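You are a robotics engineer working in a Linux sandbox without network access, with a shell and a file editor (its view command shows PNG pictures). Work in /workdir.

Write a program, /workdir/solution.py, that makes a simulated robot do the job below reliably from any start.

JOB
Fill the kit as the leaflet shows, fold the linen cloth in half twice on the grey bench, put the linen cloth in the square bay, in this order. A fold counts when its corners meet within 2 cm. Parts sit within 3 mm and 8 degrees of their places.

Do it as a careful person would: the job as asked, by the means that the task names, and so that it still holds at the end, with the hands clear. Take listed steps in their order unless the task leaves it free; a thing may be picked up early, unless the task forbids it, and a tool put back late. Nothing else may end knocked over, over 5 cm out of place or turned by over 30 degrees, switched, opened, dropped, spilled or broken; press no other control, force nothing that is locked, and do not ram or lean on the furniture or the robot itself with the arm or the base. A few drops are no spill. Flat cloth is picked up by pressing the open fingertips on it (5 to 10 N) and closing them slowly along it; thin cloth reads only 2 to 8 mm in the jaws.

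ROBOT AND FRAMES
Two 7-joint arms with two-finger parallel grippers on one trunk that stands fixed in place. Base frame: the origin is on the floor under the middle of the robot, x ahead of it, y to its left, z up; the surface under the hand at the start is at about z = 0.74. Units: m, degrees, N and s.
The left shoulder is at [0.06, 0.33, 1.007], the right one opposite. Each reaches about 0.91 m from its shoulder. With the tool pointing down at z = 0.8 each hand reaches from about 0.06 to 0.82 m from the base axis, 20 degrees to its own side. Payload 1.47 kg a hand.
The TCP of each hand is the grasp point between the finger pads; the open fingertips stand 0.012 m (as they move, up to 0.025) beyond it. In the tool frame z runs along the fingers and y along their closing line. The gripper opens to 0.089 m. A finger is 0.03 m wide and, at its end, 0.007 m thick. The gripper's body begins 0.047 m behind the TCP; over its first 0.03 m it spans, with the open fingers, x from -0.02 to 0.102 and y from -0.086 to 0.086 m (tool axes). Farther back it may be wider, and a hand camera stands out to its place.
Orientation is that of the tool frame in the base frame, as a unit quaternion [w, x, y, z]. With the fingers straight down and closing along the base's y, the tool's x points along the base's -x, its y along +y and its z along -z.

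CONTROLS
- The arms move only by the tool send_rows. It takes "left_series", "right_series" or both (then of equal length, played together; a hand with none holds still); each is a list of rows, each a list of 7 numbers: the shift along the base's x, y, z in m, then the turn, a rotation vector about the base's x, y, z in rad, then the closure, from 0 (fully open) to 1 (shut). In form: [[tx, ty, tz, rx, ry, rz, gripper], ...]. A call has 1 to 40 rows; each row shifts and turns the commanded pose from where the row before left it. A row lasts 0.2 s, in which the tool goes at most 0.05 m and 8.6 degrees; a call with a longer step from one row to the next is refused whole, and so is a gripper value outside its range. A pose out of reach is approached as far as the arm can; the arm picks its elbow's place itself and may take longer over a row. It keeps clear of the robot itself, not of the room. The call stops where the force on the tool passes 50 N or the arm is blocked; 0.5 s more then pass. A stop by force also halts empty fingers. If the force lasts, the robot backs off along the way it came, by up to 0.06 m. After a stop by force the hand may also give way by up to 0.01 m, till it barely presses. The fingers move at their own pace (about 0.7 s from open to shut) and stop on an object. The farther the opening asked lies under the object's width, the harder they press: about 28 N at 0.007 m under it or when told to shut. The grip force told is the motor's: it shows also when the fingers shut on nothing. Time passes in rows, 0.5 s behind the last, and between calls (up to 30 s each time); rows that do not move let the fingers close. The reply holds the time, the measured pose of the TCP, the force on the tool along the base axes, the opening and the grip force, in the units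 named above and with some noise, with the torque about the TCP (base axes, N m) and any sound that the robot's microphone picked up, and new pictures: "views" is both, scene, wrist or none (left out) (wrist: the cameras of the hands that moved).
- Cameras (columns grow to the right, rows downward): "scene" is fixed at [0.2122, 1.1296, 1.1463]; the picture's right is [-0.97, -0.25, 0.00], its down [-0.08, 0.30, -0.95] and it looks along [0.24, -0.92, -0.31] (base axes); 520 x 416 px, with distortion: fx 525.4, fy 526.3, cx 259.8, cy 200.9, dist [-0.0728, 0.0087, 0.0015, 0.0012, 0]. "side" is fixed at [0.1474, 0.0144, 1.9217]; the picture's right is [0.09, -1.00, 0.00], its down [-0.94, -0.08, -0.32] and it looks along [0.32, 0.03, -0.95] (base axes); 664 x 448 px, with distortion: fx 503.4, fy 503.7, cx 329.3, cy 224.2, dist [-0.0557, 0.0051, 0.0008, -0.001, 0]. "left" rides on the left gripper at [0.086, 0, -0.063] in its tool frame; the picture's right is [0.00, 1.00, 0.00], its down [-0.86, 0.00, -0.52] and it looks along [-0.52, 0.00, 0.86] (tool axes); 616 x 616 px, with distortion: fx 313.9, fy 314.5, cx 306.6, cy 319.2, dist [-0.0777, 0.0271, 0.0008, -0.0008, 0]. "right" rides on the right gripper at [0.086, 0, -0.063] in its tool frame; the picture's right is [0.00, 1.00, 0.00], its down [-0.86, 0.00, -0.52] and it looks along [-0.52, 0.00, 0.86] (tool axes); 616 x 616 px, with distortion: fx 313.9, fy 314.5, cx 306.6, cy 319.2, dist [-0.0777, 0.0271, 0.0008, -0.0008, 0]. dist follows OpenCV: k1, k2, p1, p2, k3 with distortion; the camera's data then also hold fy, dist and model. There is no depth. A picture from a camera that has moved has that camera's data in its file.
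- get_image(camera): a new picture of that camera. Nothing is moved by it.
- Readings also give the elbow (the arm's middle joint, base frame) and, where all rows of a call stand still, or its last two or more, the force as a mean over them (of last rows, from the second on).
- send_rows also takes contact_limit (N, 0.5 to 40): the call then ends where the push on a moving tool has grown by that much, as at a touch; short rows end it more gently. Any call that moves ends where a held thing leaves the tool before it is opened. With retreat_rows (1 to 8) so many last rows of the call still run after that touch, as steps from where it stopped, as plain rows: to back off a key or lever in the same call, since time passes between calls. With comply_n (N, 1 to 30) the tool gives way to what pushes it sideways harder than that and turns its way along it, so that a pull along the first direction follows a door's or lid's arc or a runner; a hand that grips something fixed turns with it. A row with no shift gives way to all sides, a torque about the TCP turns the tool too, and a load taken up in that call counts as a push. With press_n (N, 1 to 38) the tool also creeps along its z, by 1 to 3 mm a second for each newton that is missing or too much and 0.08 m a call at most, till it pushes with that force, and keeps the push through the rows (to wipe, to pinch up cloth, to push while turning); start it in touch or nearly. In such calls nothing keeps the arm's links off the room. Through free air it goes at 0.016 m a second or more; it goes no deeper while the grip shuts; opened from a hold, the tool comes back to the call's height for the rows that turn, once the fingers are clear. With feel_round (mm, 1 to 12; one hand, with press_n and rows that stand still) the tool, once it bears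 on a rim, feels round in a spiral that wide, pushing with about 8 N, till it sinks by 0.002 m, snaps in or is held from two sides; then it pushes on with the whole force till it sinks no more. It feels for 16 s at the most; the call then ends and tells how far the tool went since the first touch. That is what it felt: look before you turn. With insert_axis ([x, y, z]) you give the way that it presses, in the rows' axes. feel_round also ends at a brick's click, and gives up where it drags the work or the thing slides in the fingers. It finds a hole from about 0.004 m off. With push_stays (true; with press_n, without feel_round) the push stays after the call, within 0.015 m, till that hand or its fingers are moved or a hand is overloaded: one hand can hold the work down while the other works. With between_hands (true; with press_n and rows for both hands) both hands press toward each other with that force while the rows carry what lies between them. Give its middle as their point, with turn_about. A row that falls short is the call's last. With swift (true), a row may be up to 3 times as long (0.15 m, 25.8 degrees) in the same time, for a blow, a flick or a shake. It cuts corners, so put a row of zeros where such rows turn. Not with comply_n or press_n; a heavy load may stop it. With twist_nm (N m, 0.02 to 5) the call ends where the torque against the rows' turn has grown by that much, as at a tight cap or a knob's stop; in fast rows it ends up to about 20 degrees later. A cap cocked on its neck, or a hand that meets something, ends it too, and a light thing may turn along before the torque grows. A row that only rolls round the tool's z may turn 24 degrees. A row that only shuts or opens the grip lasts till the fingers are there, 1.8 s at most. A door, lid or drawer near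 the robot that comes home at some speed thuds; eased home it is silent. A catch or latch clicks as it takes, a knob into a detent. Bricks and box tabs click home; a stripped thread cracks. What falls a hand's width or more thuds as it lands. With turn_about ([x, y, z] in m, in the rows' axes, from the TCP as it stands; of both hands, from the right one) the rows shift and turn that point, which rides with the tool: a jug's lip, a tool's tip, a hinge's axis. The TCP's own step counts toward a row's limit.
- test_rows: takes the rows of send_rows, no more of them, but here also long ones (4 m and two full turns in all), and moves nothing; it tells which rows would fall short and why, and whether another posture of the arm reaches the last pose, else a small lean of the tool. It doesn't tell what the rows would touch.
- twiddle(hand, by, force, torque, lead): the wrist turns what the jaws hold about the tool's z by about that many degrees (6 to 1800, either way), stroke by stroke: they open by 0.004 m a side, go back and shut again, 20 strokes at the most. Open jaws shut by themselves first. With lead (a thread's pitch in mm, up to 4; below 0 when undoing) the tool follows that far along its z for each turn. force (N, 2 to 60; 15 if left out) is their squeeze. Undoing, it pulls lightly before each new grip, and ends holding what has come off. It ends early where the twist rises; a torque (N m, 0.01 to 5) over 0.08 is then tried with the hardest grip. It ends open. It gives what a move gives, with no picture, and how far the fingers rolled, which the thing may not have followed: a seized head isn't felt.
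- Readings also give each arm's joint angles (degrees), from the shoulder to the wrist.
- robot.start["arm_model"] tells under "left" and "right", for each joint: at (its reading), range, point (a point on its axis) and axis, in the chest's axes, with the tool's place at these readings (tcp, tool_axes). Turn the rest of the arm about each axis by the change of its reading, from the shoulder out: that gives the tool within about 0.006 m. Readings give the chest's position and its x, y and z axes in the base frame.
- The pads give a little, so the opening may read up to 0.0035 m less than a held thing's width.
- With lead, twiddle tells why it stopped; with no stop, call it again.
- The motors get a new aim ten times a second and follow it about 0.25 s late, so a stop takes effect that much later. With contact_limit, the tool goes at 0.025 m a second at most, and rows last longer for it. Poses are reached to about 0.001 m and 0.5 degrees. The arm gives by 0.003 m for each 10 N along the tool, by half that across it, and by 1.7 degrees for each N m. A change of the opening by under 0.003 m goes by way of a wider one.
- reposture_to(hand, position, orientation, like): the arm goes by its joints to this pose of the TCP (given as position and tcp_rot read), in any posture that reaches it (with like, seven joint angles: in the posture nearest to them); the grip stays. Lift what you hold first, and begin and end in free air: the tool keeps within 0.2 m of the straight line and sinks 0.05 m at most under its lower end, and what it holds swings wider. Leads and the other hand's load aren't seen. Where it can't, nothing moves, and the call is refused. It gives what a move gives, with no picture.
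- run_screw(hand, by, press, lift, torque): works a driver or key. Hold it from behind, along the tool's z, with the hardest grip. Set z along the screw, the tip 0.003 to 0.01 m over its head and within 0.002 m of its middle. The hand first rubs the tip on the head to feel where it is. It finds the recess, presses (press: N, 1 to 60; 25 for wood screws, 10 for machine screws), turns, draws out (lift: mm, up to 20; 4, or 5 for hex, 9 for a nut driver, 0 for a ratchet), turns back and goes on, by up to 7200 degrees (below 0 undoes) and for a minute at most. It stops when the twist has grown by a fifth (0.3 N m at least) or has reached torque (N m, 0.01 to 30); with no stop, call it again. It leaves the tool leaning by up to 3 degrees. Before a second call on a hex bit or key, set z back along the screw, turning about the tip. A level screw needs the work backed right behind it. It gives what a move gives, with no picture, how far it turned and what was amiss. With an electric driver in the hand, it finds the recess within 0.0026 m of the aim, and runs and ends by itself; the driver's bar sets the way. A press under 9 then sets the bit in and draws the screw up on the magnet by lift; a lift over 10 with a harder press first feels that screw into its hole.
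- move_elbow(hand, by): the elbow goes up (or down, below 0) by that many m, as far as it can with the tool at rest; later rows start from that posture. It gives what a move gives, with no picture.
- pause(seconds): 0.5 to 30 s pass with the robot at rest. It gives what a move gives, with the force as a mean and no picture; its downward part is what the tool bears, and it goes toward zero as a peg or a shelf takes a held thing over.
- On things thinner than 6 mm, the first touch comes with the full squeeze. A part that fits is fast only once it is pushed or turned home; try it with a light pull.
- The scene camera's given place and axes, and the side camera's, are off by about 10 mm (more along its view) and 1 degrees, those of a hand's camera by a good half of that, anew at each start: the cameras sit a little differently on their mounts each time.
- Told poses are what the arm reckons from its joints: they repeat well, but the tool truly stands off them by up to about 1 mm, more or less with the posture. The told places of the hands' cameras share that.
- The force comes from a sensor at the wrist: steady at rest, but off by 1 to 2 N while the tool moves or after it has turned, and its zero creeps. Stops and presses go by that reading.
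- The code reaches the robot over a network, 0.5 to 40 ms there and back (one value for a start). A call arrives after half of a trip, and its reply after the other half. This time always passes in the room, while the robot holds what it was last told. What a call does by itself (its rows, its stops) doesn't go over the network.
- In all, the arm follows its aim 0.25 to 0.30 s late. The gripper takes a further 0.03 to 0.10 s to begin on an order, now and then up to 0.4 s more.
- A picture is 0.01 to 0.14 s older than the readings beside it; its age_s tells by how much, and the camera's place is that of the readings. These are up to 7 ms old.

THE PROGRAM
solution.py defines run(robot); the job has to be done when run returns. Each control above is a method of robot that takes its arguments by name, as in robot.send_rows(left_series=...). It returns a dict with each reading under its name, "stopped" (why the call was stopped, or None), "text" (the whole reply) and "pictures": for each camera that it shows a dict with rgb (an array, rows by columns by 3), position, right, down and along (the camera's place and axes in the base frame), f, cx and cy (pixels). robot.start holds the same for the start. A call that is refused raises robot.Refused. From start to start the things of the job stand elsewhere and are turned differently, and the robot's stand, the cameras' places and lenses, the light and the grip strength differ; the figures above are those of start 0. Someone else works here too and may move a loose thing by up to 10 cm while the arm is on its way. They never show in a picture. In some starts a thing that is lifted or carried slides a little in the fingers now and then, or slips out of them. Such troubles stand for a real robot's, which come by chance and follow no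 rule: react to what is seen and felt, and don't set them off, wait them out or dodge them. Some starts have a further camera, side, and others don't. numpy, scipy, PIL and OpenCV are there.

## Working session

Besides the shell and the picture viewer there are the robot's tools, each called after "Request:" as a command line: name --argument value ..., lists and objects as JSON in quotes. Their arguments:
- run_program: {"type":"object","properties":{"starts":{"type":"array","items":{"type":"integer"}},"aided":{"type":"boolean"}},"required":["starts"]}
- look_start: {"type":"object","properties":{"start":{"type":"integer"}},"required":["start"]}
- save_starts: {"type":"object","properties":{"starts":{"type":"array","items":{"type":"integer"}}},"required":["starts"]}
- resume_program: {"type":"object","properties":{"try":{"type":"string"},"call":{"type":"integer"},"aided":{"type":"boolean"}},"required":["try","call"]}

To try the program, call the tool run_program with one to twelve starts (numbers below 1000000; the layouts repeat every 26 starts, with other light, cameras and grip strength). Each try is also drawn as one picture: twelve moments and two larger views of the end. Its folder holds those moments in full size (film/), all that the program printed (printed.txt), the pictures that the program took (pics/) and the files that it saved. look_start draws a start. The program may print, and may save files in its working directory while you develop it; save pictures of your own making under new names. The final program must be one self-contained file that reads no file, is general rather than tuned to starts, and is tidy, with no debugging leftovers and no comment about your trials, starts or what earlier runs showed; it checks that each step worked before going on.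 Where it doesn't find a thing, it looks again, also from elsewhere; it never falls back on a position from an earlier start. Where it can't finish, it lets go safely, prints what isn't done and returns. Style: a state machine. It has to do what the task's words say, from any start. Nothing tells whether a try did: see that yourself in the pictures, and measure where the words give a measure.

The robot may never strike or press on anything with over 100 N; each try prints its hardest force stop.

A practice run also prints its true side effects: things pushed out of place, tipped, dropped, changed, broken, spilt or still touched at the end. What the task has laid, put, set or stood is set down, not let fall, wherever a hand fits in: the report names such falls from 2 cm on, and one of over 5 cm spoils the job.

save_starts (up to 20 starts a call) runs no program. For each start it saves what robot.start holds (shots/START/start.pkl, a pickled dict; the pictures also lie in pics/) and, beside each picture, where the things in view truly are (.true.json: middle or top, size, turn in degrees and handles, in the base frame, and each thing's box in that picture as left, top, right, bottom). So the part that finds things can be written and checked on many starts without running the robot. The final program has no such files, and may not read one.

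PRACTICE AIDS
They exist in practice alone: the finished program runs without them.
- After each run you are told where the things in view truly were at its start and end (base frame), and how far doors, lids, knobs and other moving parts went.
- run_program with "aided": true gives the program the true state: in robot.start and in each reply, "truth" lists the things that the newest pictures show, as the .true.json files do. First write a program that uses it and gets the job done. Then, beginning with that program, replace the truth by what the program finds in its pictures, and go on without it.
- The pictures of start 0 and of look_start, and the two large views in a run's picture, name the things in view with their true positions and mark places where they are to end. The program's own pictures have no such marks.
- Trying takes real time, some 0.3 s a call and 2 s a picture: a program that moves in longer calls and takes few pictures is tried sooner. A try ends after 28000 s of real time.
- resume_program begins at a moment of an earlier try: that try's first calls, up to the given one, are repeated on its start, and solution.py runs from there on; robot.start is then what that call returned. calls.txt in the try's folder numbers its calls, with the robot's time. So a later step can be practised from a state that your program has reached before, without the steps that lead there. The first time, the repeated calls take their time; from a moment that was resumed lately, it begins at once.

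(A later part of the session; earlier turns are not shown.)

Request:
run_program --starts '[54,75,58,76,65,61,48,42,46,69,74,31]' --aided true

```text
start 54: the program ran to its end; ended at 574 s after 303 calls; force stops 0; side effects: none; picture: runs/116_start54/film.png
truly, at the start (base frame, m): green gel jar middle [0.2, 0.454, 0.76], turned 131.0 degrees; blue gel jar middle [0.199, 0.259, 0.76], turned 169.0 degrees; pink gel jar middle [0.48, 0.487, 0.76], turned -24.0 degrees; purple gel jar middle [0.326, 0.443, 0.766], turned -90.0 degrees; beige gel jar middle [0.392, 0.505, 0.754], turned -85.0 degrees; ring mould middle [0.366, 0.33, 0.763], turned -70.0 degrees; mixing beaker middle [0.383, 0.424, 0.772], turned 169.0 degrees; gloss bottle middle [0.295, 0.376, 0.791], turned 142.0 degrees; yellow tint bottle middle [0.297, 0.496, 0.775], turned 105.0 degrees; red tint bottle middle [0.521, 0.418, 0.787], turned 25.0 degrees; small resin bottle middle [0.468, 0.34, 0.799], turned 2.0 degrees; linen cloth middle [0.431, -0.292, 0.754], its own corners [[0.472, -0.403, 0.741], [0.442, -0.321, 0.741], [0.407, -0.197, 0.741], [0.318, -0.243, 0.741]], 27% lying open; grey bench top [0.585, 0.205, 0.74], turned -90.0 degrees; square bay top [0.362, -0.006, 0.757], turned -90.0 degrees; class kit leaflet middle [0.644, 0.175, 0.885], turned -90.0 degrees; class kit middle [0.362, 0.077, 0.762], turned -90.0 degrees
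truly, at the end (base frame, m): green gel jar middle [0.2, 0.454, 0.76], turned 131.0 degrees; blue gel jar middle [0.199, 0.259, 0.76], turned 169.0 degrees; pink gel jar middle [0.48, 0.487, 0.76], turned -24.0 degrees; purple gel jar middle [0.326, 0.443, 0.766], turned -90.0 degrees; beige gel jar middle [0.392, 0.505, 0.754], turned -85.0 degrees; ring mould middle [0.366, 0.33, 0.763], turned -70.0 degrees; mixing beaker middle [0.383, 0.424, 0.772], turned 170.0 degrees; gloss bottle middle [0.295, 0.376, 0.791], turned 142.0 degrees; yellow tint bottle middle [0.297, 0.496, 0.775], turned 105.0 degrees; red tint bottle middle [0.521, 0.418, 0.787], turned 25.0 degrees; small resin bottle middle [0.468, 0.34, 0.799], turned 2.0 degrees; linen cloth middle [0.369, -0.284, 0.744], its own corners [[0.303, -0.336, 0.752], [0.308, -0.33, 0.741], [0.303, -0.347, 0.742], [0.306, -0.351, 0.741]], 24% lying open; grey bench top [0.585, 0.205, 0.74], turned -90.0 degrees; square bay top [0.362, -0.006, 0.757], turned -90.0 degrees; green t-shirt middle [0.609, 0.641, 0.775], its own corners (two of the hem, then the upper outer ends) [[0.529, 0.646, 0.742], [0.606, 0.664, 0.742], [0.627, 0.541, 0.741], [0.549, 0.713, 0.743]], the middle of its top edge [0.702, 0.588, 0.742], 18% lying open; class kit middle [0.362, 0.077, 0.762], turned -90.0 degrees

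start 75: the program ran to its end; ended at 539 s after 294 calls; force stops 0; side effects: none; picture: runs/116_start75/film.png
truly, at the start (base frame, m): green gel jar middle [0.278, 0.51, 0.754], turned -160.0 degrees; blue gel jar middle [0.218, 0.509, 0.754], turned -81.0 degrees; pink gel jar middle [0.35, 0.517, 0.754], turned 175.0 degrees; purple gel jar middle [0.481, 0.406, 0.766], turned 143.0 degrees; beige gel jar middle [0.415, 0.363, 0.766], turned -2.0 degrees; ring mould middle [0.228, 0.325, 0.763], turned 42.0 degrees; mixing beaker middle [0.37, 0.456, 0.772], turned -16.0 degrees; gloss bottle middle [0.255, 0.403, 0.791], turned -8.0 degrees; yellow tint bottle middle [0.531, 0.486, 0.775], turned 155.0 degrees; red tint bottle middle [0.518, 0.291, 0.787], turned 85.0 degrees; small resin bottle middle [0.447, 0.3, 0.799], turned 0.0 degrees; linen cloth middle [0.395, -0.286, 0.755], its own corners [[0.428, -0.405, 0.741], [0.409, -0.312, 0.74], [0.375, -0.195, 0.741], [0.277, -0.253, 0.741]], 27% lying open; grey bench top [0.585, 0.205, 0.74], turned -90.0 degrees; square bay top [0.362, -0.006, 0.757], turned -90.0 degrees; class kit middle [0.362, 0.077, 0.762], turned -90.0 degrees; folded green t-shirt middle [0.349, 0.857, 0.771], turned -89.0 degrees
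truly, at the end (base frame, m): green gel jar middle [0.278, 0.51, 0.754], turned -160.0 degrees; blue gel jar middle [0.218, 0.509, 0.754], turned -81.0 degrees; pink gel jar middle [0.35, 0.517, 0.754], turned 175.0 degrees; purple gel jar middle [0.481, 0.406, 0.766], turned 143.0 degrees; beige gel jar middle [0.415, 0.363, 0.766], turned -2.0 degrees; ring mould middle [0.228, 0.325, 0.763], turned 42.0 degrees; mixing beaker middle [0.37, 0.456, 0.772], turned -16.0 degrees; gloss bottle middle [0.255, 0.403, 0.791], turned -8.0 degrees; yellow tint bottle middle [0.531, 0.486, 0.775], turned 155.0 degrees; red tint bottle middle [0.518, 0.291, 0.787], turned 85.0 degrees; small resin bottle middle [0.447, 0.3, 0.799], turned 0.0 degrees; linen cloth middle [0.369, -0.282, 0.745], its own corners [[0.294, -0.342, 0.744], [0.327, -0.356, 0.744], [0.306, -0.348, 0.741], [0.311, -0.356, 0.752]], 26% lying open; grey bench top [0.585, 0.205, 0.74], turned -90.0 degrees; square bay top [0.362, -0.006, 0.757], turned -90.0 degrees; green t-shirt middle [0.609, 0.641, 0.775], its own corners (two of the hem, then the upper outer ends) [[0.529, 0.646, 0.742], [0.606, 0.665, 0.742], [0.626, 0.542, 0.741], [0.549, 0.713, 0.743]], the middle of its top edge [0.702, 0.589, 0.742], 18% lying open; class kit middle [0.362, 0.077, 0.762], turned -90.0 degrees

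start 58: the program ran to its end; ended at 531 s after 272 calls; force stops 0; side effects: none; picture: runs/116_start58/film.png
truly, at the start (base frame, m): green gel jar middle [0.402, 0.393, 0.766], turned -90.0 degrees; blue gel jar middle [0.441, 0.328, 0.766], turned -176.0 degrees; pink gel jar middle [0.576, 0.469, 0.754], turned 124.0 degrees; purple gel jar middle [0.703, 0.443, 0.754], turned -73.0 degrees; beige gel jar middle [0.501, 0.324, 0.766], turned -94.0 degrees; ring mould middle [0.547, 0.387, 0.763], turned -61.0 degrees; mixing beaker middle [0.648, 0.242, 0.772], turned 137.0 degrees; gloss bottle middle [0.396, 0.453, 0.779], turned 31.0 degrees; yellow tint bottle middle [0.351, 0.261, 0.775], turned 113.0 degrees; red tint bottle middle [0.504, 0.48, 0.775], turned -149.0 degrees; small resin bottle middle [0.456, 0.435, 0.787], turned -88.0 degrees; linen cloth middle [0.558, -0.254, 0.759], its own corners [[0.579, -0.368, 0.741], [0.579, -0.268, 0.741], [0.556, -0.18, 0.741], [0.468, -0.301, 0.741]], 30% lying open; grey bench top [0.735, 0.155, 0.74], turned -90.0 degrees; square bay top [0.512, -0.056, 0.757], turned -90.0 degrees; class kit middle [0.512, 0.027, 0.762], turned -90.0 degrees; kit board middle [0.63, 0.125, 0.75], turned -90.0 degrees
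truly, at the end (base frame, m): green gel jar middle [0.402, 0.393, 0.766], turned -90.0 degrees; blue gel jar middle [0.441, 0.328, 0.766], turned -176.0 degrees; pink gel jar middle [0.576, 0.469, 0.754], turned 124.0 degrees; purple gel jar middle [0.703, 0.443, 0.754], turned -73.0 degrees; beige gel jar middle [0.501, 0.324, 0.766], turned -94.0 degrees; ring mould middle [0.547, 0.387, 0.763], turned -61.0 degrees; mixing beaker middle [0.648, 0.242, 0.772], turned 137.0 degrees; gloss bottle middle [0.396, 0.453, 0.779], turned 31.0 degrees; yellow tint bottle middle [0.351, 0.261, 0.775], turned 113.0 degrees; red tint bottle middle [0.504, 0.48, 0.775], turned -149.0 degrees; small resin bottle middle [0.456, 0.435, 0.787], turned -88.0 degrees; linen cloth middle [0.512, -0.326, 0.742], its own corners [[0.644, -0.463, 0.748], [0.373, -0.46, 0.741], [0.38, -0.193, 0.741], [0.631, -0.19, 0.754]], 94% lying open; grey bench top [0.735, 0.155, 0.74], turned -90.0 degrees; square bay top [0.512, -0.056, 0.757], turned -90.0 degrees; class kit middle [0.512, 0.027, 0.762], turned -90.0 degrees; folded green t-shirt middle [0.5, 0.807, 0.771], turned -89.0 degrees

start 76: the program ran to its end; ended at 522 s after 243 calls; force stops 0; side effects: none; picture: runs/116_start76/film.png
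truly, at the start (base frame, m): green gel jar middle [0.374, 0.458, 0.754], turned -81.0 degrees; blue gel jar middle [0.437, 0.47, 0.754], turned -135.0 degrees; pink gel jar middle [0.652, 0.25, 0.766], turned -22.0 degrees; purple gel jar middle [0.684, 0.372, 0.766], turned -4.0 degrees; beige gel jar middle [0.35, 0.2, 0.76], turned 80.0 degrees; ring mould middle [0.527, 0.267, 0.763], turned 109.0 degrees; mixing beaker middle [0.61, 0.467, 0.757], turned -7.0 degrees; gloss bottle middle [0.629, 0.379, 0.791], turned 171.0 degrees; yellow tint bottle middle [0.353, 0.363, 0.775], turned -29.0 degrees; red tint bottle middle [0.408, 0.28, 0.787], turned 52.0 degrees; small resin bottle middle [0.697, 0.451, 0.787], turned -162.0 degrees; linen cloth middle [0.574, -0.331, 0.76], its own corners [[0.648, -0.403, 0.741], [0.593, -0.336, 0.741], [0.523, -0.261, 0.741], [0.467, -0.365, 0.741]], 25% lying open; grey bench top [0.735, 0.155, 0.74], turned -90.0 degrees; square bay top [0.512, -0.056, 0.757], turned -90.0 degrees; class kit middle [0.512, 0.027, 0.762], turned -90.0 degrees; kit board middle [0.63, 0.125, 0.75], turned -90.0 degrees
truly, at the end (base frame, m): green gel jar middle [0.374, 0.458, 0.754], turned -81.0 degrees; blue gel jar middle [0.437, 0.47, 0.754], turned -135.0 degrees; pink gel jar middle [0.652, 0.25, 0.766], turned -22.0 degrees; purple gel jar middle [0.684, 0.372, 0.766], turned -4.0 degrees; beige gel jar middle [0.35, 0.2, 0.76], turned 80.0 degrees; ring mould middle [0.527, 0.267, 0.763], turned 109.0 degrees; mixing beaker middle [0.61, 0.467, 0.757], turned -7.0 degrees; gloss bottle middle [0.629, 0.379, 0.791], turned 171.0 degrees; yellow tint bottle middle [0.353, 0.363, 0.775], turned -29.0 degrees; red tint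 bottle middle [0.408, 0.28, 0.787], turned 52.0 degrees; small resin bottle middle [0.697, 0.451, 0.787], turned -162.0 degrees; linen cloth middle [0.559, -0.335, 0.742], its own corners [[0.534, -0.17, 0.744], [0.75, -0.326, 0.754], [0.57, -0.527, 0.741], [0.368, -0.346, 0.741]], 96% lying open; grey bench top [0.735, 0.155, 0.74], turned -90.0 degrees; square bay top [0.512, -0.056, 0.757], turned -90.0 degrees; folded green t-shirt middle [0.499, 0.807, 0.771], turned -89.0 degrees; class kit middle [0.512, 0.027, 0.762], turned -90.0 degrees

start 65: the program ran to its end; ended at 388 s after 199 calls; force stops 0; side effects: none; picture: runs/116_start65/film.png
truly, at the start (base frame, m): green gel jar middle [0.377, 0.491, 0.766], turned 99.0 degrees; blue gel jar middle [0.403, 0.395, 0.766], turned -74.0 degrees; pink gel jar middle [0.655, 0.421, 0.766], turned 144.0 degrees; purple gel jar middle [0.451, 0.529, 0.766], turned -169.0 degrees; beige gel jar middle [0.587, 0.594, 0.754], turned 71.0 degrees; ring mould middle [0.476, 0.405, 0.763], turned -90.0 degrees; mixing beaker middle [0.492, 0.609, 0.76], turned 0.0 degrees; gloss bottle middle [0.528, 0.446, 0.791], turned -163.0 degrees; yellow tint bottle middle [0.508, 0.55, 0.787], turned -113.0 degrees; red tint bottle middle [0.655, 0.531, 0.787], turned -177.0 degrees; small resin bottle middle [0.721, 0.568, 0.799], turned 125.0 degrees; linen cloth middle [0.491, -0.214, 0.755], its own corners [[0.57, -0.287, 0.741], [0.511, -0.222, 0.741], [0.418, -0.149, 0.741], [0.383, -0.253, 0.741]], 27% lying open; grey bench top [0.735, 0.305, 0.74], turned -90.0 degrees; square bay top [0.512, 0.094, 0.757], turned -90.0 degrees; class kit middle [0.512, 0.177, 0.762], turned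 -90.0 degrees
truly, at the end (base frame, m): green gel jar middle [0.377, 0.491, 0.766], turned 99.0 degrees; blue gel jar middle [0.403, 0.395, 0.766], turned -74.0 degrees; pink gel jar middle [0.655, 0.421, 0.766], turned 144.0 degrees; purple gel jar middle [0.451, 0.529, 0.766], turned -169.0 degrees; beige gel jar middle [0.587, 0.594, 0.754], turned 71.0 degrees; ring mould middle [0.476, 0.405, 0.763], turned -90.0 degrees; mixing beaker middle [0.492, 0.609, 0.76], turned 0.0 degrees; gloss bottle middle [0.528, 0.446, 0.791], turned -163.0 degrees; yellow tint bottle middle [0.508, 0.55, 0.787], turned -113.0 degrees; red tint bottle middle [0.655, 0.531, 0.787], turned -177.0 degrees; small resin bottle middle [0.721, 0.568, 0.799], turned 125.0 degrees; linen cloth middle [0.512, 0.1, 0.76], its own corners [[0.451, 0.029, 0.758], [0.455, 0.031, 0.76], [0.449, 0.028, 0.762], [0.446, 0.044, 0.771]], 26% lying open; grey bench top [0.735, 0.305, 0.74], turned -90.0 degrees; square bay top [0.512, 0.095, 0.757], turned -90.0 degrees; class kit middle [0.512, 0.178, 0.762], turned -90.0 degrees; kit board middle [0.63, 0.275, 0.75], turned -90.0 degrees

start 61: the program ran to its end; ended at 641 s after 285 calls; force stops 0; side effects: none; picture: runs/116_start61/film.png
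truly, at the start (base frame, m): green gel jar middle [0.651, 0.492, 0.754], turned 44.0 degrees; blue gel jar middle [0.413, 0.466, 0.754], turned -13.0 degrees; pink gel jar middle [0.481, 0.483, 0.754], turned -7.0 degrees; purple gel jar middle [0.57, 0.443, 0.754], turned -101.0 degrees; beige gel jar middle [0.49, 0.396, 0.766], turned 14.0 degrees; ring mould middle [0.457, 0.261, 0.763], turned -83.0 degrees; mixing beaker middle [0.661, 0.248, 0.772], turned 88.0 degrees; gloss bottle middle [0.402, 0.246, 0.779], turned 158.0 degrees; yellow tint bottle middle [0.717, 0.451, 0.775], turned 44.0 degrees; red tint bottle middle [0.743, 0.387, 0.787], turned -98.0 degrees; small resin bottle middle [0.529, 0.298, 0.799], turned -138.0 degrees; linen cloth middle [0.578, -0.391, 0.759], its own corners [[0.606, -0.506, 0.741], [0.591, -0.412, 0.741], [0.562, -0.293, 0.741], [0.475, -0.424, 0.741]], 26% lying open; grey bench top [0.785, 0.155, 0.74], turned -90.0 degrees; square bay top [0.562, -0.056, 0.757], turned -90.0 degrees; class kit middle [0.562, 0.027, 0.762], turned -90.0 degrees; kit board middle [0.68, 0.125, 0.75], turned -90.0 degrees
truly, at the end (base frame, m): green gel jar middle [0.651, 0.492, 0.754], turned 44.0 degrees; blue gel jar middle [0.413, 0.466, 0.754], turned -13.0 degrees; pink gel jar middle [0.481, 0.483, 0.754], turned -7.0 degrees; purple gel jar middle [0.57, 0.443, 0.754], turned -101.0 degrees; beige gel jar middle [0.49, 0.396, 0.766], turned 14.0 degrees; ring mould middle [0.457, 0.261, 0.763], turned -83.0 degrees; mixing beaker middle [0.661, 0.248, 0.772], turned 88.0 degrees; gloss bottle middle [0.402, 0.246, 0.779], turned 158.0 degrees; yellow tint bottle middle [0.717, 0.451, 0.775], turned 44.0 degrees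; red tint bottle middle [0.743, 0.387, 0.787], turned -98.0 degrees; small resin bottle middle [0.529, 0.298, 0.799], turned -138.0 degrees; linen cloth middle [0.563, -0.058, 0.761], its own corners [[0.501, -0.129, 0.762], [0.496, -0.106, 0.772], [0.504, -0.13, 0.763], [0.5, -0.128, 0.764]], 27% lying open; grey bench top [0.785, 0.155, 0.74], turned -90.0 degrees; square bay top [0.562, -0.055, 0.757], turned -90.0 degrees; class kit middle [0.562, 0.028, 0.762], turned -90.0 degrees; kit board middle [0.68, 0.125, 0.75], turned -90.0 degrees

start 48: the program ran to its end; ended at 445 s after 207 calls; force stops 0; side effects: none; picture: runs/116_start48/film.png
truly, at the start (base frame, m): green gel jar middle [0.453, 0.238, 0.766], turned -126.0 degrees; blue gel jar middle [0.39, 0.237, 0.766], turned -49.0 degrees; pink gel jar middle [0.541, 0.388, 0.754], turned -39.0 degrees; purple gel jar middle [0.476, 0.293, 0.766], turned -90.0 degrees; beige gel jar middle [0.464, 0.349, 0.754], turned -52.0 degrees; ring mould middle [0.596, 0.295, 0.763], turned 129.0 degrees; mixing beaker middle [0.396, 0.378, 0.76], turned 101.0 degrees; gloss bottle middle [0.715, 0.283, 0.791], turned -176.0 degrees; yellow tint bottle middle [0.417, 0.153, 0.787], turned -138.0 degrees; red tint bottle middle [0.66, 0.291, 0.787], turned -157.0 degrees; small resin bottle middle [0.352, 0.327, 0.787], turned -110.0 degrees; linen cloth middle [0.533, -0.406, 0.756], its own corners [[0.617, -0.468, 0.741], [0.558, -0.398, 0.741], [0.45, -0.349, 0.741], [0.418, -0.462, 0.741]], 30% lying open; grey bench top [0.735, 0.055, 0.74], turned -90.0 degrees; square bay top [0.512, -0.156, 0.757], turned -90.0 degrees; class kit middle [0.512, -0.073, 0.762], turned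 -90.0 degrees; kit board middle [0.63, 0.025, 0.75], turned -90.0 degrees
truly, at the end (base frame, m): green gel jar middle [0.453, 0.238, 0.766], turned -126.0 degrees; blue gel jar middle [0.39, 0.237, 0.766], turned -49.0 degrees; pink gel jar middle [0.541, 0.388, 0.754], turned -39.0 degrees; purple gel jar middle [0.476, 0.293, 0.766], turned -90.0 degrees; beige gel jar middle [0.464, 0.349, 0.754], turned -52.0 degrees; ring mould middle [0.596, 0.295, 0.763], turned 129.0 degrees; mixing beaker middle [0.396, 0.378, 0.76], turned 101.0 degrees; gloss bottle middle [0.715, 0.283, 0.791], turned -176.0 degrees; yellow tint bottle middle [0.417, 0.153, 0.787], turned -138.0 degrees; red tint bottle middle [0.66, 0.291, 0.787], turned -157.0 degrees; small resin bottle middle [0.352, 0.327, 0.787], turned -110.0 degrees; linen cloth middle [0.51, -0.138, 0.761], its own corners [[0.455, -0.214, 0.759], [0.457, -0.211, 0.76], [0.453, -0.212, 0.761], [0.454, -0.196, 0.77]], 24% lying open; grey bench top [0.735, 0.055, 0.74], turned -90.0 degrees; square bay top [0.512, -0.155, 0.757], turned -90.0 degrees; class kit middle [0.512, -0.072, 0.762], turned -90.0 degrees; kit board middle [0.63, 0.025, 0.75], turned -90.0 degrees

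start 42: the program ran to its end; ended at 421 s after 198 calls; force stops 0; side effects: none; picture: runs/116_start42/film.png
truly, at the start (base frame, m): green gel jar middle [0.469, 0.197, 0.766], turned 109.0 degrees; blue gel jar middle [0.383, 0.194, 0.766], turned 14.0 degrees; pink gel jar middle [0.558, 0.346, 0.766], turned -44.0 degrees; purple gel jar middle [0.569, 0.44, 0.754], turned 25.0 degrees; beige gel jar middle [0.504, 0.41, 0.754], turned -114.0 degrees; ring mould middle [0.494, 0.332, 0.763], turned -169.0 degrees; mixing beaker middle [0.643, 0.242, 0.772], turned 82.0 degrees; gloss bottle middle [0.392, 0.272, 0.791], turned -9.0 degrees; yellow tint bottle middle [0.623, 0.289, 0.787], turned -13.0 degrees; red tint bottle middle [0.573, 0.269, 0.787], turned -105.0 degrees; small resin bottle middle [0.714, 0.332, 0.799], turned -164.0 degrees; linen cloth middle [0.582, -0.378, 0.753], its own corners [[0.59, -0.484, 0.741], [0.589, -0.393, 0.74], [0.534, -0.285, 0.741], [0.501, -0.31, 0.741]], 24% lying open; grey bench top [0.735, 0.105, 0.74], turned -90.0 degrees; square bay top [0.512, -0.106, 0.757], turned -90.0 degrees; class kit middle [0.512, -0.023, 0.762], turned -90.0 degrees; kit board middle [0.63, 0.075, 0.75], turned -90.0 degrees
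truly, at the end (base frame, m): green gel jar middle [0.469, 0.197, 0.766], turned 109.0 degrees; blue gel jar middle [0.383, 0.194, 0.766], turned 14.0 degrees; pink gel jar middle [0.558, 0.346, 0.766], turned -44.0 degrees; purple gel jar middle [0.569, 0.44, 0.754], turned 25.0 degrees; beige gel jar middle [0.504, 0.41, 0.754], turned -114.0 degrees; ring mould middle [0.494, 0.332, 0.763], turned -169.0 degrees; mixing beaker middle [0.643, 0.242, 0.772], turned 82.0 degrees; gloss bottle middle [0.392, 0.272, 0.791], turned -9.0 degrees; yellow tint bottle middle [0.623, 0.289, 0.787], turned -13.0 degrees; red tint bottle middle [0.573, 0.269, 0.787], turned -105.0 degrees; small resin bottle middle [0.714, 0.332, 0.799], turned -164.0 degrees; linen cloth middle [0.511, -0.104, 0.761], its own corners [[0.447, -0.162, 0.759], [0.457, -0.188, 0.758], [0.443, -0.155, 0.766], [0.447, -0.161, 0.762]], 25% lying open; grey bench top [0.735, 0.105, 0.74], turned -90.0 degrees; square bay top [0.512, -0.105, 0.757], turned -90.0 degrees; class kit middle [0.512, -0.022, 0.762], turned -90.0 degrees; kit board middle [0.63, 0.075, 0.75], turned -90.0 degrees

start 46: the program ran to its end; ended at 429 s after 229 calls; force stops 0; side effects: none; picture: runs/116_start46/film.png
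truly, at the start (base frame, m): green gel jar middle [0.672, 0.328, 0.766], turned -170.0 degrees; blue gel jar middle [0.75, 0.467, 0.766], turned 136.0 degrees; pink gel jar middle [0.525, 0.335, 0.766], turned -100.0 degrees; purple gel jar middle [0.399, 0.236, 0.76], turned -97.0 degrees; beige gel jar middle [0.662, 0.504, 0.754], turned -92.0 degrees; ring mould middle [0.519, 0.455, 0.763], turned 24.0 degrees; mixing beaker middle [0.54, 0.516, 0.76], turned 86.0 degrees; gloss bottle middle [0.605, 0.498, 0.779], turned -94.0 degrees; yellow tint bottle middle [0.422, 0.393, 0.787], turned 66.0 degrees; red tint bottle middle [0.555, 0.393, 0.787], turned 137.0 degrees; small resin bottle middle [0.616, 0.298, 0.799], turned 125.0 degrees; linen cloth middle [0.539, -0.259, 0.757], its own corners [[0.555, -0.372, 0.741], [0.56, -0.27, 0.741], [0.524, -0.175, 0.741], [0.424, -0.219, 0.741]], 27% lying open; grey bench top [0.785, 0.205, 0.74], turned -90.0 degrees; square bay top [0.562, -0.006, 0.757], turned -90.0 degrees; class kit middle [0.562, 0.077, 0.762], turned -90.0 degrees; kit board middle [0.68, 0.175, 0.75], turned -90.0 degrees
truly, at the end (base frame, m): green gel jar middle [0.672, 0.328, 0.766], turned -170.0 degrees; blue gel jar middle [0.75, 0.467, 0.766], turned 136.0 degrees; pink gel jar middle [0.525, 0.335, 0.766], turned -100.0 degrees; purple gel jar middle [0.399, 0.236, 0.76], turned -97.0 degrees; beige gel jar middle [0.662, 0.504, 0.754], turned -92.0 degrees; ring mould middle [0.519, 0.455, 0.763], turned 24.0 degrees; mixing beaker middle [0.54, 0.516, 0.76], turned 86.0 degrees; gloss bottle middle [0.605, 0.498, 0.779], turned -94.0 degrees; yellow tint bottle middle [0.422, 0.393, 0.787], turned 66.0 degrees;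 red tint bottle middle [0.555, 0.393, 0.787], turned 137.0 degrees; small resin bottle middle [0.616, 0.298, 0.799], turned 125.0 degrees; linen cloth middle [0.564, 0.015, 0.762], its own corners [[0.501, -0.052, 0.759], [0.504, -0.046, 0.76], [0.502, -0.051, 0.768], [0.501, -0.044, 0.769]], 24% lying open; grey bench top [0.785, 0.205, 0.74], turned -90.0 degrees; square bay top [0.562, -0.005, 0.757], turned -90.0 degrees; class kit middle [0.562, 0.078, 0.762], turned -90.0 degrees; kit board middle [0.68, 0.175, 0.75], turned -90.0 degrees

start 69: the program ran to its end; ended at 356 s after 183 calls; force stops 0; side effects: none; picture: runs/116_start69/film.png
truly, at the start (base frame, m): green gel jar middle [0.443, 0.581, 0.754], turned -90.0 degrees; blue gel jar middle [0.551, 0.427, 0.766], turned -108.0 degrees; pink gel jar middle [0.429, 0.441, 0.766], turned 88.0 degrees; purple gel jar middle [0.668, 0.34, 0.766], turned 169.0 degrees; beige gel jar middle [0.761, 0.518, 0.766], turned 49.0 degrees; ring mould middle [0.432, 0.502, 0.763], turned 59.0 degrees; mixing beaker middle [0.572, 0.555, 0.757], turned -178.0 degrees; gloss bottle middle [0.553, 0.352, 0.791], turned -72.0 degrees; yellow tint bottle middle [0.501, 0.554, 0.775], turned -23.0 degrees; red tint bottle middle [0.715, 0.399, 0.787], turned 1.0 degrees; small resin bottle middle [0.599, 0.348, 0.799], turned 15.0 degrees; linen cloth middle [0.546, -0.233, 0.757], its own corners [[0.595, -0.332, 0.741], [0.562, -0.252, 0.741], [0.511, -0.146, 0.741], [0.434, -0.201, 0.741]], 25% lying open; grey bench top [0.785, 0.255, 0.74], turned -90.0 degrees; square bay top [0.562, 0.044, 0.757], turned -90.0 degrees; class kit middle [0.562, 0.127, 0.762], turned -90.0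 degrees; kit board middle [0.68, 0.225, 0.75], turned -90.0 degrees
truly, at the end (base frame, m): green gel jar middle [0.443, 0.581, 0.754], turned -90.0 degrees; blue gel jar middle [0.551, 0.427, 0.766], turned -108.0 degrees; pink gel jar middle [0.429, 0.441, 0.766], turned 88.0 degrees; purple gel jar middle [0.668, 0.34, 0.766], turned 169.0 degrees; beige gel jar middle [0.761, 0.518, 0.766], turned 49.0 degrees; ring mould middle [0.432, 0.502, 0.763], turned 59.0 degrees; mixing beaker middle [0.572, 0.555, 0.757], turned -178.0 degrees; gloss bottle middle [0.553, 0.352, 0.791], turned -72.0 degrees; yellow tint bottle middle [0.501, 0.554, 0.775], turned -23.0 degrees; red tint bottle middle [0.715, 0.399, 0.787], turned 1.0 degrees; small resin bottle middle [0.599, 0.348, 0.799], turned 15.0 degrees; linen cloth middle [0.515, -0.243, 0.743], its own corners [[0.46, -0.312, 0.741], [0.464, -0.312, 0.742], [0.455, -0.316, 0.741], [0.442, -0.305, 0.75]], 28% lying open; grey bench top [0.785, 0.255, 0.74], turned -90.0 degrees; square bay top [0.562, 0.044, 0.757], turned -90.0 degrees; class kit middle [0.562, 0.127, 0.762], turned -90.0 degrees

start 74: the program ran to its end; ended at 455 s after 232 calls; force stops 0; side effects: none; picture: runs/116_start74/film.png
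truly, at the start (base frame, m): green gel jar middle [0.453, 0.238, 0.766], turned -127.0 degrees; blue gel jar middle [0.39, 0.237, 0.766], turned -49.0 degrees; pink gel jar middle [0.541, 0.388, 0.754], turned -39.0 degrees; purple gel jar middle [0.476, 0.293, 0.766], turned -90.0 degrees; beige gel jar middle [0.464, 0.349, 0.754], turned -52.0 degrees; ring mould middle [0.596, 0.295, 0.763], turned 129.0 degrees; mixing beaker middle [0.396, 0.378, 0.76], turned 101.0 degrees; gloss bottle middle [0.715, 0.283, 0.791], turned -176.0 degrees; yellow tint bottle middle [0.417, 0.153, 0.787], turned -138.0 degrees; red tint bottle middle [0.66, 0.291, 0.787], turned -157.0 degrees; small resin bottle middle [0.352, 0.326, 0.787], turned -110.0 degrees; linen cloth middle [0.533, -0.406, 0.756], its own corners [[0.617, -0.468, 0.741], [0.558, -0.398, 0.741], [0.45, -0.349, 0.741], [0.417, -0.462, 0.741]], 30% lying open; grey bench top [0.735, 0.055, 0.74], turned -90.0 degrees; square bay top [0.512, -0.156, 0.757], turned -90.0 degrees; class kit middle [0.512, -0.073, 0.762], turned -90.0 degrees; kit board middle [0.63, 0.025, 0.75], turned -90.0 degrees
truly, at the end (base frame, m): green gel jar middle [0.453, 0.238, 0.766], turned -127.0 degrees; blue gel jar middle [0.39, 0.237, 0.766], turned -49.0 degrees; pink gel jar middle [0.541, 0.388, 0.754], turned -39.0 degrees; purple gel jar middle [0.476, 0.293, 0.766], turned -90.0 degrees; beige gel jar middle [0.464, 0.349, 0.754], turned -52.0 degrees; ring mould middle [0.596, 0.295, 0.763], turned 129.0 degrees; mixing beaker middle [0.396, 0.378, 0.76], turned 101.0 degrees; gloss bottle middle [0.715, 0.283, 0.791], turned -176.0 degrees; yellow tint bottle middle [0.417, 0.153, 0.787], turned -138.0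 degrees; red tint bottle middle [0.66, 0.291, 0.787], turned -157.0 degrees; small resin bottle middle [0.352, 0.326, 0.787], turned -110.0 degrees; linen cloth middle [0.512, -0.154, 0.761], its own corners [[0.451, -0.225, 0.76], [0.452, -0.221, 0.761], [0.453, -0.227, 0.762], [0.447, -0.206, 0.76]], 27% lying open; grey bench top [0.735, 0.055, 0.74], turned -90.0 degrees; square bay top [0.512, -0.155, 0.757], turned -90.0 degrees; class kit middle [0.512, -0.072, 0.762], turned -90.0 degrees; kit board middle [0.63, 0.025, 0.75], turned -90.0 degrees

start 31: the program ran to its end; ended at 460 s after 220 calls; force stops 0; side effects: none; picture: runs/116_start31/film.png
truly, at the start (base frame, m): green gel jar middle [0.34, 0.569, 0.766], turned -100.0 degrees; blue gel jar middle [0.301, 0.469, 0.761], turned -118.0 degrees; pink gel jar middle [0.331, 0.402, 0.766], turned 57.0 degrees; purple gel jar middle [0.556, 0.465, 0.766], turned -104.0 degrees; beige gel jar middle [0.448, 0.637, 0.754], turned 119.0 degrees; ring mould middle [0.378, 0.632, 0.751], turned -176.0 degrees; mixing beaker middle [0.408, 0.515, 0.772], turned 124.0 degrees; gloss bottle middle [0.415, 0.438, 0.791], turned 23.0 degrees; yellow tint bottle middle [0.629, 0.548, 0.787], turned 125.0 degrees; red tint bottle middle [0.5, 0.454, 0.787], turned 28.0 degrees; small resin bottle middle [0.587, 0.398, 0.799], turned 164.0 degrees; linen cloth middle [0.475, -0.222, 0.756], its own corners [[0.547, -0.303, 0.741], [0.5, -0.211, 0.74], [0.399, -0.146, 0.741], [0.361, -0.242, 0.741]], 27% lying open; grey bench top [0.685, 0.305, 0.74], turned -90.0 degrees; square bay top [0.462, 0.094, 0.757], turned -90.0 degrees; class kit middle [0.462, 0.177, 0.762],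 turned -90.0 degrees; kit board middle [0.58, 0.275, 0.75], turned -90.0 degrees
truly, at the end (base frame, m): green gel jar middle [0.34, 0.569, 0.766], turned -100.0 degrees; blue gel jar middle [0.301, 0.469, 0.761], turned -118.0 degrees; pink gel jar middle [0.331, 0.402, 0.766], turned 57.0 degrees; purple gel jar middle [0.556, 0.465, 0.766], turned -104.0 degrees; beige gel jar middle [0.448, 0.637, 0.754], turned 119.0 degrees; ring mould middle [0.378, 0.632, 0.751], turned -176.0 degrees; mixing beaker middle [0.408, 0.515, 0.772], turned 124.0 degrees; gloss bottle middle [0.415, 0.438, 0.791], turned 23.0 degrees; yellow tint bottle middle [0.629, 0.548, 0.787], turned 125.0 degrees; red tint bottle middle [0.5, 0.454, 0.787], turned 28.0 degrees; small resin bottle middle [0.587, 0.398, 0.799], turned 164.0 degrees; linen cloth middle [0.459, 0.096, 0.76], its own corners [[0.395, 0.026, 0.762], [0.398, 0.03, 0.766], [0.391, 0.045, 0.765], [0.393, 0.027, 0.758]], 26% lying open; grey bench top [0.685, 0.305, 0.74], turned -90.0 degrees; square bay top [0.462, 0.095, 0.757], turned -90.0 degrees; class kit middle [0.462, 0.178, 0.762], turned -90.0 degrees; kit board middle [0.58, 0.275, 0.75], turned -90.0 degrees
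```

```bash
cd /workdir && W=150 ./st 116
```

```text
== 116_start31
  a0.26 207x152 f0.60
39 open_cloth
   try c3:20 c0:26 
   c1.1 b180 jaw 2.0 7.3
   span 219 jaw 2.0 2.3
  a0.69 262x269 f0.72
123 open_cloth
   try c2:26 c3:27 
   c1.1 b180 jaw 2.0 2.0
   span 235 jaw 1.7 2.0
  a0.97 276x271 f0.94 gap 10 at 136,-488 0123 skew 18 true 25 z 1,0,2,12
215 square_cloth
  a0.95 271x270 f0.95 gap 15 at 146,-487 0123 skew 2 true 9 z 2,0,2,12
254 fold_once
   c0.0 b180 jaw 2.0 2.0
  a0.42 141x232 f0.94 STRIP 03 al -5 bk -2 12 al -5 bk -2 z 6,34,29,0
326 fold_twice
   bite 2.0 at -23,-170 dir -89 len 243
  a0.26 139x140 f0.97 PACKET S13 b 1,0,1,-3 s 1,-2,-1,3 z 2,7,12,0
366 smooth_cloth
  a0.26 139x141 f0.97 PACKET S8 b 1,-1,0,-1 s 0,-1,0,2 z 2,4,8,0
401 stow_cloth
  bay True 148,154 -77,-80 71,74 FINAL S20 b 6,2,-13,5 s -1,-4,3,1 z 5,9,8,1 at -68,-62
END 460 elbow-wall 110
== 116_start42
  a0.22 121x202 f0.67
39 open_cloth
   try c3:20 c0:24 
   c3.0 b-180 jaw 2.0 2.0
   span 235 jaw 2.0 2.0
  a0.85 265x277 f0.85 gap 72 at 193,-463
119 open_cloth
   try c2:25 c1:23 
   c4.0 b-180 jaw 2.0 5.6
   span 235 jaw 2.0 2.0
  a0.98 265x279 f0.96 gap 15 at 139,-222 0321 skew 6 true 6 z 0,11,17,2
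213 fold_once
   c1.1 b-180 jaw 2.0 2.0
  a0.44 142x244 f0.93 STRIP 01 al -5 bk 0 23 al 6 bk 0 z 8,0,49,48
285 fold_twice
   bite 2.0 at -22,-170 dir -89 len 254
  a0.26 140x141 f0.98 PACKET S16 b 1,-4,3,1 s 1,2,-1,-1 z 1,0,14,7
324 smooth_cloth
  a0.27 140x141 f0.98 PACKET S14 b 0,-6,5,1 s 0,0,1,-1 z 1,0,8,4
361 stow_cloth
  bay True 150,139 -78,-84 72,55 FINAL S37 b -5,21,-12,-6 s 2,-9,6,2 z 2,1,9,5 at -64,-61
END 421 elbow-wall 283
== 116_start46
SIGHT_RIGHT: the kit does not show
  a0.25 118x210 f0.75
55 open_cloth
   try c3:23 c0:24 
   c2.3 b-168 jaw 2.1 2.1
   span 235 jaw 2.1 2.1
  a0.99 279x275 f0.94 gap 22 at 124,-216 1230 skew -9 true -11 z 0,0,0,17
139 flatten_cloth
  a1.01 277x279 f0.95 gap 10 at -85,-539 1230 skew -7 true -9 z 0,0,0,8
176 square_cloth
  a1.01 278x280 f0.95 gap 8 at 182,-474 1230 skew 4 true 0 z 0,0,0,8
214 fold_once
   c0.3 b180 jaw 3.3 2.1
  a0.43 143x240 f0.92 STRIP 01 al -3 bk 3 23 al 1 bk -1 z 5,5,38,37
291 fold_twice
   bite 2.1 at -21,-170 dir -89 len 249
  a0.26 140x140 f0.97 PACKET S14 b 0,-3,3,1 s 1,-2,0,0 z 0,1,13,14
330 smooth_cloth
  a0.26 141x141 f0.96 PACKET S12 b -1,-3,2,1 s 1,-3,1,2 z 0,1,9,11
368 stow_cloth
  bay True 133,128 -70,-46 63,82 FINAL S13 b 4,-2,3,-4 s 1,-2,0,1 z 2,3,11,12 at -60,-42
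END 429 elbow-wall 218
== 116_start48
  a0.28 209x153 f0.64
39 open_cloth
   try c3:23 c0:24 none
  a0.31 239x147 f0.64
67 open_cloth
   try c3:23 c0:23 
   c6.3 b-156 jaw 2.0 2.0
   span 235 jaw 2.0 2.0
  a1.00 277x275 f0.96 gap 17 at 120,-200 1230 skew -11 true -15 z 5,0,0,14
186 square_cloth
  a0.98 274x274 f0.95 gap 21 at 126,-187 1230 skew 6 true -1 z 4,0,0,15
225 fold_once
   c1.5 b180 jaw 2.0 2.4
  a0.43 143x237 f0.93 STRIP 01 al -2 bk 2 23 al 1 bk 1 z 6,6,39,34
307 fold_twice
   bite 2.0 at -32,-170 dir -89 len 247
  a0.26 138x139 f0.97 PACKET S17 b 3,1,1,-6 s 0,-3,3,1 z 0,2,4,14
346 smooth_cloth
  a0.26 139x139 f0.98 PACKET S13 b 3,1,1,-4 s -1,-3,2,2 z 0,1,2,11
385 stow_cloth
  bay True 152,134 -73,-57 79,77 FINAL S21 b 6,3,4,-12 s 0,-2,2,1 z 2,3,4,13 at -57,-54
END 445 elbow-wall 325
== 116_start54
  a0.26 123x229 f0.68
40 open_cloth
   try c3:21 c0:26 
   c2.3 b12 jaw 2.0 2.4
   span 209 jaw 2.0 2.0
  a0.82 267x265 f0.85 gap 40 at -106,-530
124 flatten_cloth
  ! 146.0 ['stopped in row 4 (right hand): the held thing left the tool; the commanded pose is now the measured one']
FLATTEN_CLOTH: stopped in row 4 (right hand): the held thing left the tool; the commanded pose is now the measured one
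146 recover_cloth
  a0.90 270x286 f0.85 gap 38 at 152,-510
160 flatten_cloth
  a0.91 277x273 f0.88 gap 25 at 164,-525
198 flatten_cloth
  a0.92 279x272 f0.88 gap 26 at 165,-533
234 open_cloth
   try c3:27 c2:25 
   c2.3 b12 jaw 2.0 2.0
   span 226 jaw 2.0 2.0
  a0.99 280x275 f0.94 gap 10 at -121,-271 0123 skew 13 true 11 z 1,0,13,16
323 square_cloth
  a0.98 271x277 f0.95 gap 19 at -135,-262 0123 skew -6 true -7 z 2,0,13,16
363 fold_once
   c2.8 b-180 jaw 2.0 2.0
  a0.44 142x238 f0.94 STRIP 12 al 13 bk -7 03 al 14 bk 12 z 38,3,13,59
436 fold_twice
   bite 2.0 at 13,-170 dir -90 len 247
  a0.26 138x142 f0.96 PACKET S24 b 4,-11,2,4 s 0,-3,5,-1 z 18,0,9,7
479 smooth_cloth
  a0.26 138x142 f0.97 PACKET S20 b 5,-13,1,6 s 1,-4,3,1 z 7,0,0,0
516 stow_cloth
STOW_CLOTH: the fingers did not get all layers
561 recover_cloth
  a0.24 139x140 f0.90 PACKET S21 b -5,-11,6,10 s 2,-3,2,-1 z 11,0,1,0
574 open_cloth
END 574 elbow-wall 157
== 116_start58
  a0.27 188x151 f0.69
50 open_cloth
   try c3:23 c1:37 
   c2.7 b180 jaw 2.0 4.0
   span 210 jaw 1.5 3.5
  a0.29 133x247 f0.65
146 open_cloth
   try c0:25 c1:50 none
   try c2:24 c1:50 none
  a0.32 170x217 f0.63
172 open_cloth
172 drape_cloth
   c0.0 b180 jaw 1.5
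  a0.46 364x167 f0.55
225 open_cloth
   try c2:23 c1:22 
   c2.2 b180 jaw 2.0 2.0
   span 228 jaw 2.0 2.0
  a0.80 257x282 f0.80 gap 45 at 205,-284
304 flatten_cloth
  a0.80 250x289 f0.81 gap 34 at 225,-290
342 flatten_cloth
  a0.81 280x272 f0.78 gap 21 at -123,-460
379 open_cloth
   try c3:26 c0:25 
   c2.1 b180 jaw 1.5 6.4
   span 235 jaw 1.5 2.4
  a0.95 265x275 f0.95 gap 21 at 142,-498 1230 skew -9 true -7 z 13,0,0,13
459 flatten_cloth
  a0.96 270x282 f0.92 gap 17 at 134,-221 1230 skew -11 true -8 z 8,0,0,13
493 square_cloth
  a0.96 269x276 f0.94 gap 24 at 147,-213 1230 skew 5 true 7 z 7,0,0,13
531 fold_once
END 531 elbow-wall 250
== 116_start61
  a0.22 203x154 f0.51
39 open_cloth
   try c3:23 c0:25 none
  a0.20 122x228 f0.53
67 open_cloth
   try c2:24 c0:24 
   c3.4 b-168 jaw 2.4 2.4
   span 235 jaw 2.4 2.0
  a0.40 202x251 f0.58
167 open_cloth
167 drape_cloth
   c2.2 b180 jaw 2.7
  a0.36 223x196 f0.60
229 open_cloth
229 drape_cloth
   c2.2 b180 jaw 2.0
  a0.53 320x172 f0.71
285 open_cloth
   try c2:22 c3:24 
   c10.3 b36 jaw 2.0 2.0
   span 226 jaw 2.0 2.0
  a0.93 270x273 f0.91 gap 16 at 74,-239 1032 skew -12 true -19 z 0,17,4,15
388 square_cloth
  a0.98 277x275 f0.94 gap 18 at -23,-616 1032 skew 9 true 1 z 0,17,10,14
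427 fold_once
   c1.1 b180 jaw 2.0 2.0
  a0.43 140x234 f0.95 STRIP 03 al 2 bk 11 12 al 3 bk 0 z 5,32,45,18
503 fold_twice
   bite 2.0 at -36,-170 dir -88 len 243
  a0.27 144x142 f0.95 PACKET S30 b -1,-10,9,2 s 4,-9,1,4 z 4,23,3,6
545 smooth_cloth
  a0.27 144x143 f0.95 PACKET S16 b -3,-5,7,0 s 1,0,-2,1 z 3,13,2,4
583 stow_cloth
  bay True 151,156 -76,-87 75,69 FINAL S27 b 6,-17,7,5 s -1,4,-4,0 z 5,15,6,7 at -62,-68
END 641 elbow-wall 253
== 116_start65
  a0.27 212x144 f0.64
49 open_cloth
   try c3:19 c0:17 
   c1.4 b180 jaw 2.0 3.6
   span 235 jaw 2.0 3.6
  a0.98 272x276 f0.95 gap 11 at 133,-222 1230 skew -5 true 0 z 0,0,0,13
136 square_cloth
  a0.98 269x275 f0.96 gap 16 at 140,-216 1230 skew 6 true 12 z 0,0,0,13
174 fold_once
   c0.0 b180 jaw 2.0 2.0
  a0.44 145x245 f0.90 STRIP 01 al -1 bk 4 23 al -2 bk 0 z 0,5,39,39
250 fold_twice
   bite 2.0 at -36,-170 dir -87 len 251
  a0.27 142x144 f0.95 PACKET S14 b 0,-1,2,0 s -1,-4,3,2 z 0,3,6,14
290 smooth_cloth
  a0.27 143x144 f0.95 PACKET S12 b 0,-1,1,1 s -2,-5,4,3 z 0,1,3,11
328 stow_cloth
  bay True 172,149 -94,-70 78,79 FINAL S20 b 4,2,5,-11 s -1,-5,1,4 z 1,3,5,14 at -60,-62
END 388 elbow-wall 138
== 116_start69
SIGHT_RIGHT: the kit does not show
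  a0.22 218x110 f0.68
44 open_cloth
   try c3:21 c0:25 
   c1.5 b-180 jaw 1.9 2.3
   span 221 jaw 1.9 2.3
  a0.96 270x273 f0.95 gap 23 at 154,-486 1230 skew -17 true -18 z 16,0,0,13
133 flatten_cloth
  a0.98 280x273 f0.93 gap 13 at 137,-223 1230 skew -14 true -15 z 3,0,0,13
168 square_cloth
  a0.96 268x275 f0.95 gap 20 at 149,-211 1230 skew 5 true 4 z 2,0,0,13
206 fold_once
   c0.0 b-180 jaw 1.9 1.9
  a0.43 142x239 f0.93 STRIP 01 al 0 bk 4 23 al -1 bk 0 z 0,1,37,32
281 fold_twice
   bite 1.9 at -24,-170 dir -89 len 249
  a0.26 141x140 f0.97 PACKET S10 b 0,0,2,-1 s 1,-3,1,0 z 0,1,2,10
320 smooth_cloth
  a0.28 143x159 f0.91 PACKET S24 b 1,1,5,-7 s -5,-9,0,13 z 0,1,0,9
356 open_cloth
END 356 elbow-wall 180
== 116_start74
  a0.27 209x152 f0.63
40 open_cloth
   try c3:21 c0:26 none
  a0.30 238x146 f0.63
68 open_cloth
   try c3:21 c0:26 
   c6.3 b-156 jaw 1.5 2.1
   span 235 jaw 1.5 2.1
  a1.00 275x280 f0.95 gap 33 at 106,-191
170 flatten_cloth
  a1.00 276x277 f0.96 gap 9 at 210,-446 1230 skew -13 true -17 z 2,0,0,1
202 square_cloth
  a1.00 277x279 f0.94 gap 13 at 112,-185 1230 skew -3 true -5 z 2,0,0,3
241 fold_once
   c1.5 b-180 jaw 2.1 2.1
  a0.43 140x234 f0.95 STRIP 01 al -2 bk 2 23 al 1 bk 1 z 7,7,32,31
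316 fold_twice
   bite 2.1 at -20,-170 dir -89 len 246
  a0.26 141x139 f0.97 PACKET S12 b 0,-2,5,-2 s 3,0,1,-4 z 3,3,5,13
356 smooth_cloth
  a0.26 141x140 f0.97 PACKET S8 b -1,-3,5,0 s 1,-1,0,0 z 2,2,3,4
394 stow_cloth
  bay True 132,91 -72,-72 60,19 FINAL S22 b 5,1,7,-14 s 0,-1,-2,4 z 3,4,5,3 at -62,-64
END 455 elbow-wall 293
== 116_start75
  a0.25 122x219 f0.68
39 open_cloth
   try c3:21 c0:25 
   c2.3 b12 jaw 2.0 2.9
   span 219 jaw 2.0 2.4
  a0.85 264x271 f0.86 gap 53 at -144,-523
131 flatten_cloth
  a0.88 264x276 f0.88 gap 27 at -161,-518
165 flatten_cloth
FLATTEN_CLOTH: the hands cannot get at the cloth
165 recover_cloth
  a0.88 263x274 f0.89 gap 29 at -161,-518
177 flatten_cloth
FLATTEN_CLOTH: the hands cannot get at the cloth
177 recover_cloth
  a0.88 263x274 f0.89 gap 28 at -161,-518
189 open_cloth
   try c2:24 c1:23 
   c2.8 b12 jaw 2.0 0.9
   jaw 2.0 0.9 z0.77
OPEN_CLOTH: the cloth is not in the fingers
  a0.90 254x280 f0.92 gap 29 at -162,-523
235 flatten_cloth
FLATTEN_CLOTH: the hands cannot get at the cloth
  a0.90 254x280 f0.92 gap 28 at -162,-523
247 flatten_cloth
FLATTEN_CLOTH: the hands cannot get at the cloth
  a0.90 254x280 f0.92 gap 28 at -162,-523
259 flatten_cloth
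FLATTEN_CLOTH: the hands cannot get at the cloth
  a0.90 254x280 f0.92 gap 28 at -162,-523
272 open_cloth
   try c2:23 c1:24 
   c2.8 b12 jaw 2.0 2.0
   span 235 jaw 2.0 2.0
  a0.98 278x273 f0.94 gap 16 at -59,-537 3012 skew -16 true -12 z 2,13,13,12
360 square_cloth
  a0.99 275x276 f0.95 gap 21 at -62,-544 3012 skew 1 true 3 z 4,18,13,11
394 fold_once
   c2.8 b-180 jaw 2.4 2.4
  a0.45 148x244 f0.90 STRIP 01 al 9 bk 48 23 al -21 bk 1 z 8,22,47,46
462 fold_twice
   bite 2.0 at -10,-170 dir -86 len 255
  a0.27 140x150 f0.92 PACKET S35 b -9,8,-3,4 s 14,-16,5,-3 z 8,8,6,21
501 smooth_cloth
  a0.27 140x152 f0.92 PACKET S36 b -10,7,-3,6 s 15,-17,3,-1 z 3,3,0,11
539 open_cloth
END 539 elbow-wall 145
== 116_start76
  a0.22 203x129 f0.62
39 open_cloth
   try c3:20 c0:16 
   c3.2 b180 jaw 8.0 2.4
  ! 72.9 ['stopped in row 4 (left hand): the held thing left the tool; the commanded pose is now the measured one']
OPEN_CLOTH: stopped in row 4 (left hand): the held thing left the tool; the commanded pose is now the measured one
73 recover_cloth
  a0.25 215x136 f0.62
92 open_cloth
92 drape_cloth
   c0.0 b180 jaw 2.7
  a0.43 356x148 f0.59
151 open_cloth
151 drape_cloth
   c0.0 b180 jaw 3.2
  a0.39 316x110 f0.81
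206 open_cloth
   try c3:75 c2:80 
   c2.5 b180 jaw 4.0 2.7
   span 224 jaw 3.6 2.7
  a0.35 102x315 f0.80
313 open_cloth
   try c3:19 c2:23 
   c2.0 b180 jaw 2.4 2.0
   span 235 jaw 2.4 2.0
  a0.57 264x248 f0.63
398 open_cloth
398 drape_cloth
   c0.0 b180 jaw 2.0
  a0.96 278x278 f0.91 gap 35 at 253,-353
448 flatten_cloth
  ! 469.3 ['stopped in row 4 (right hand): the held thing left the tool; the commanded pose is now the measured one']
FLATTEN_CLOTH: stopped in row 4 (right hand): the held thing left the tool; the commanded pose is now the measured one
469 recover_cloth
  a0.97 277x279 f0.92 gap 13 at 35,-188 3012 skew 27 true 32 z 2,13,0,0
483 square_cloth
  a1.00 278x276 f0.95 gap 22 at 32,-176
522 open_cloth
END 522 elbow-wall 238
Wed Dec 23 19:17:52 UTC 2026
```

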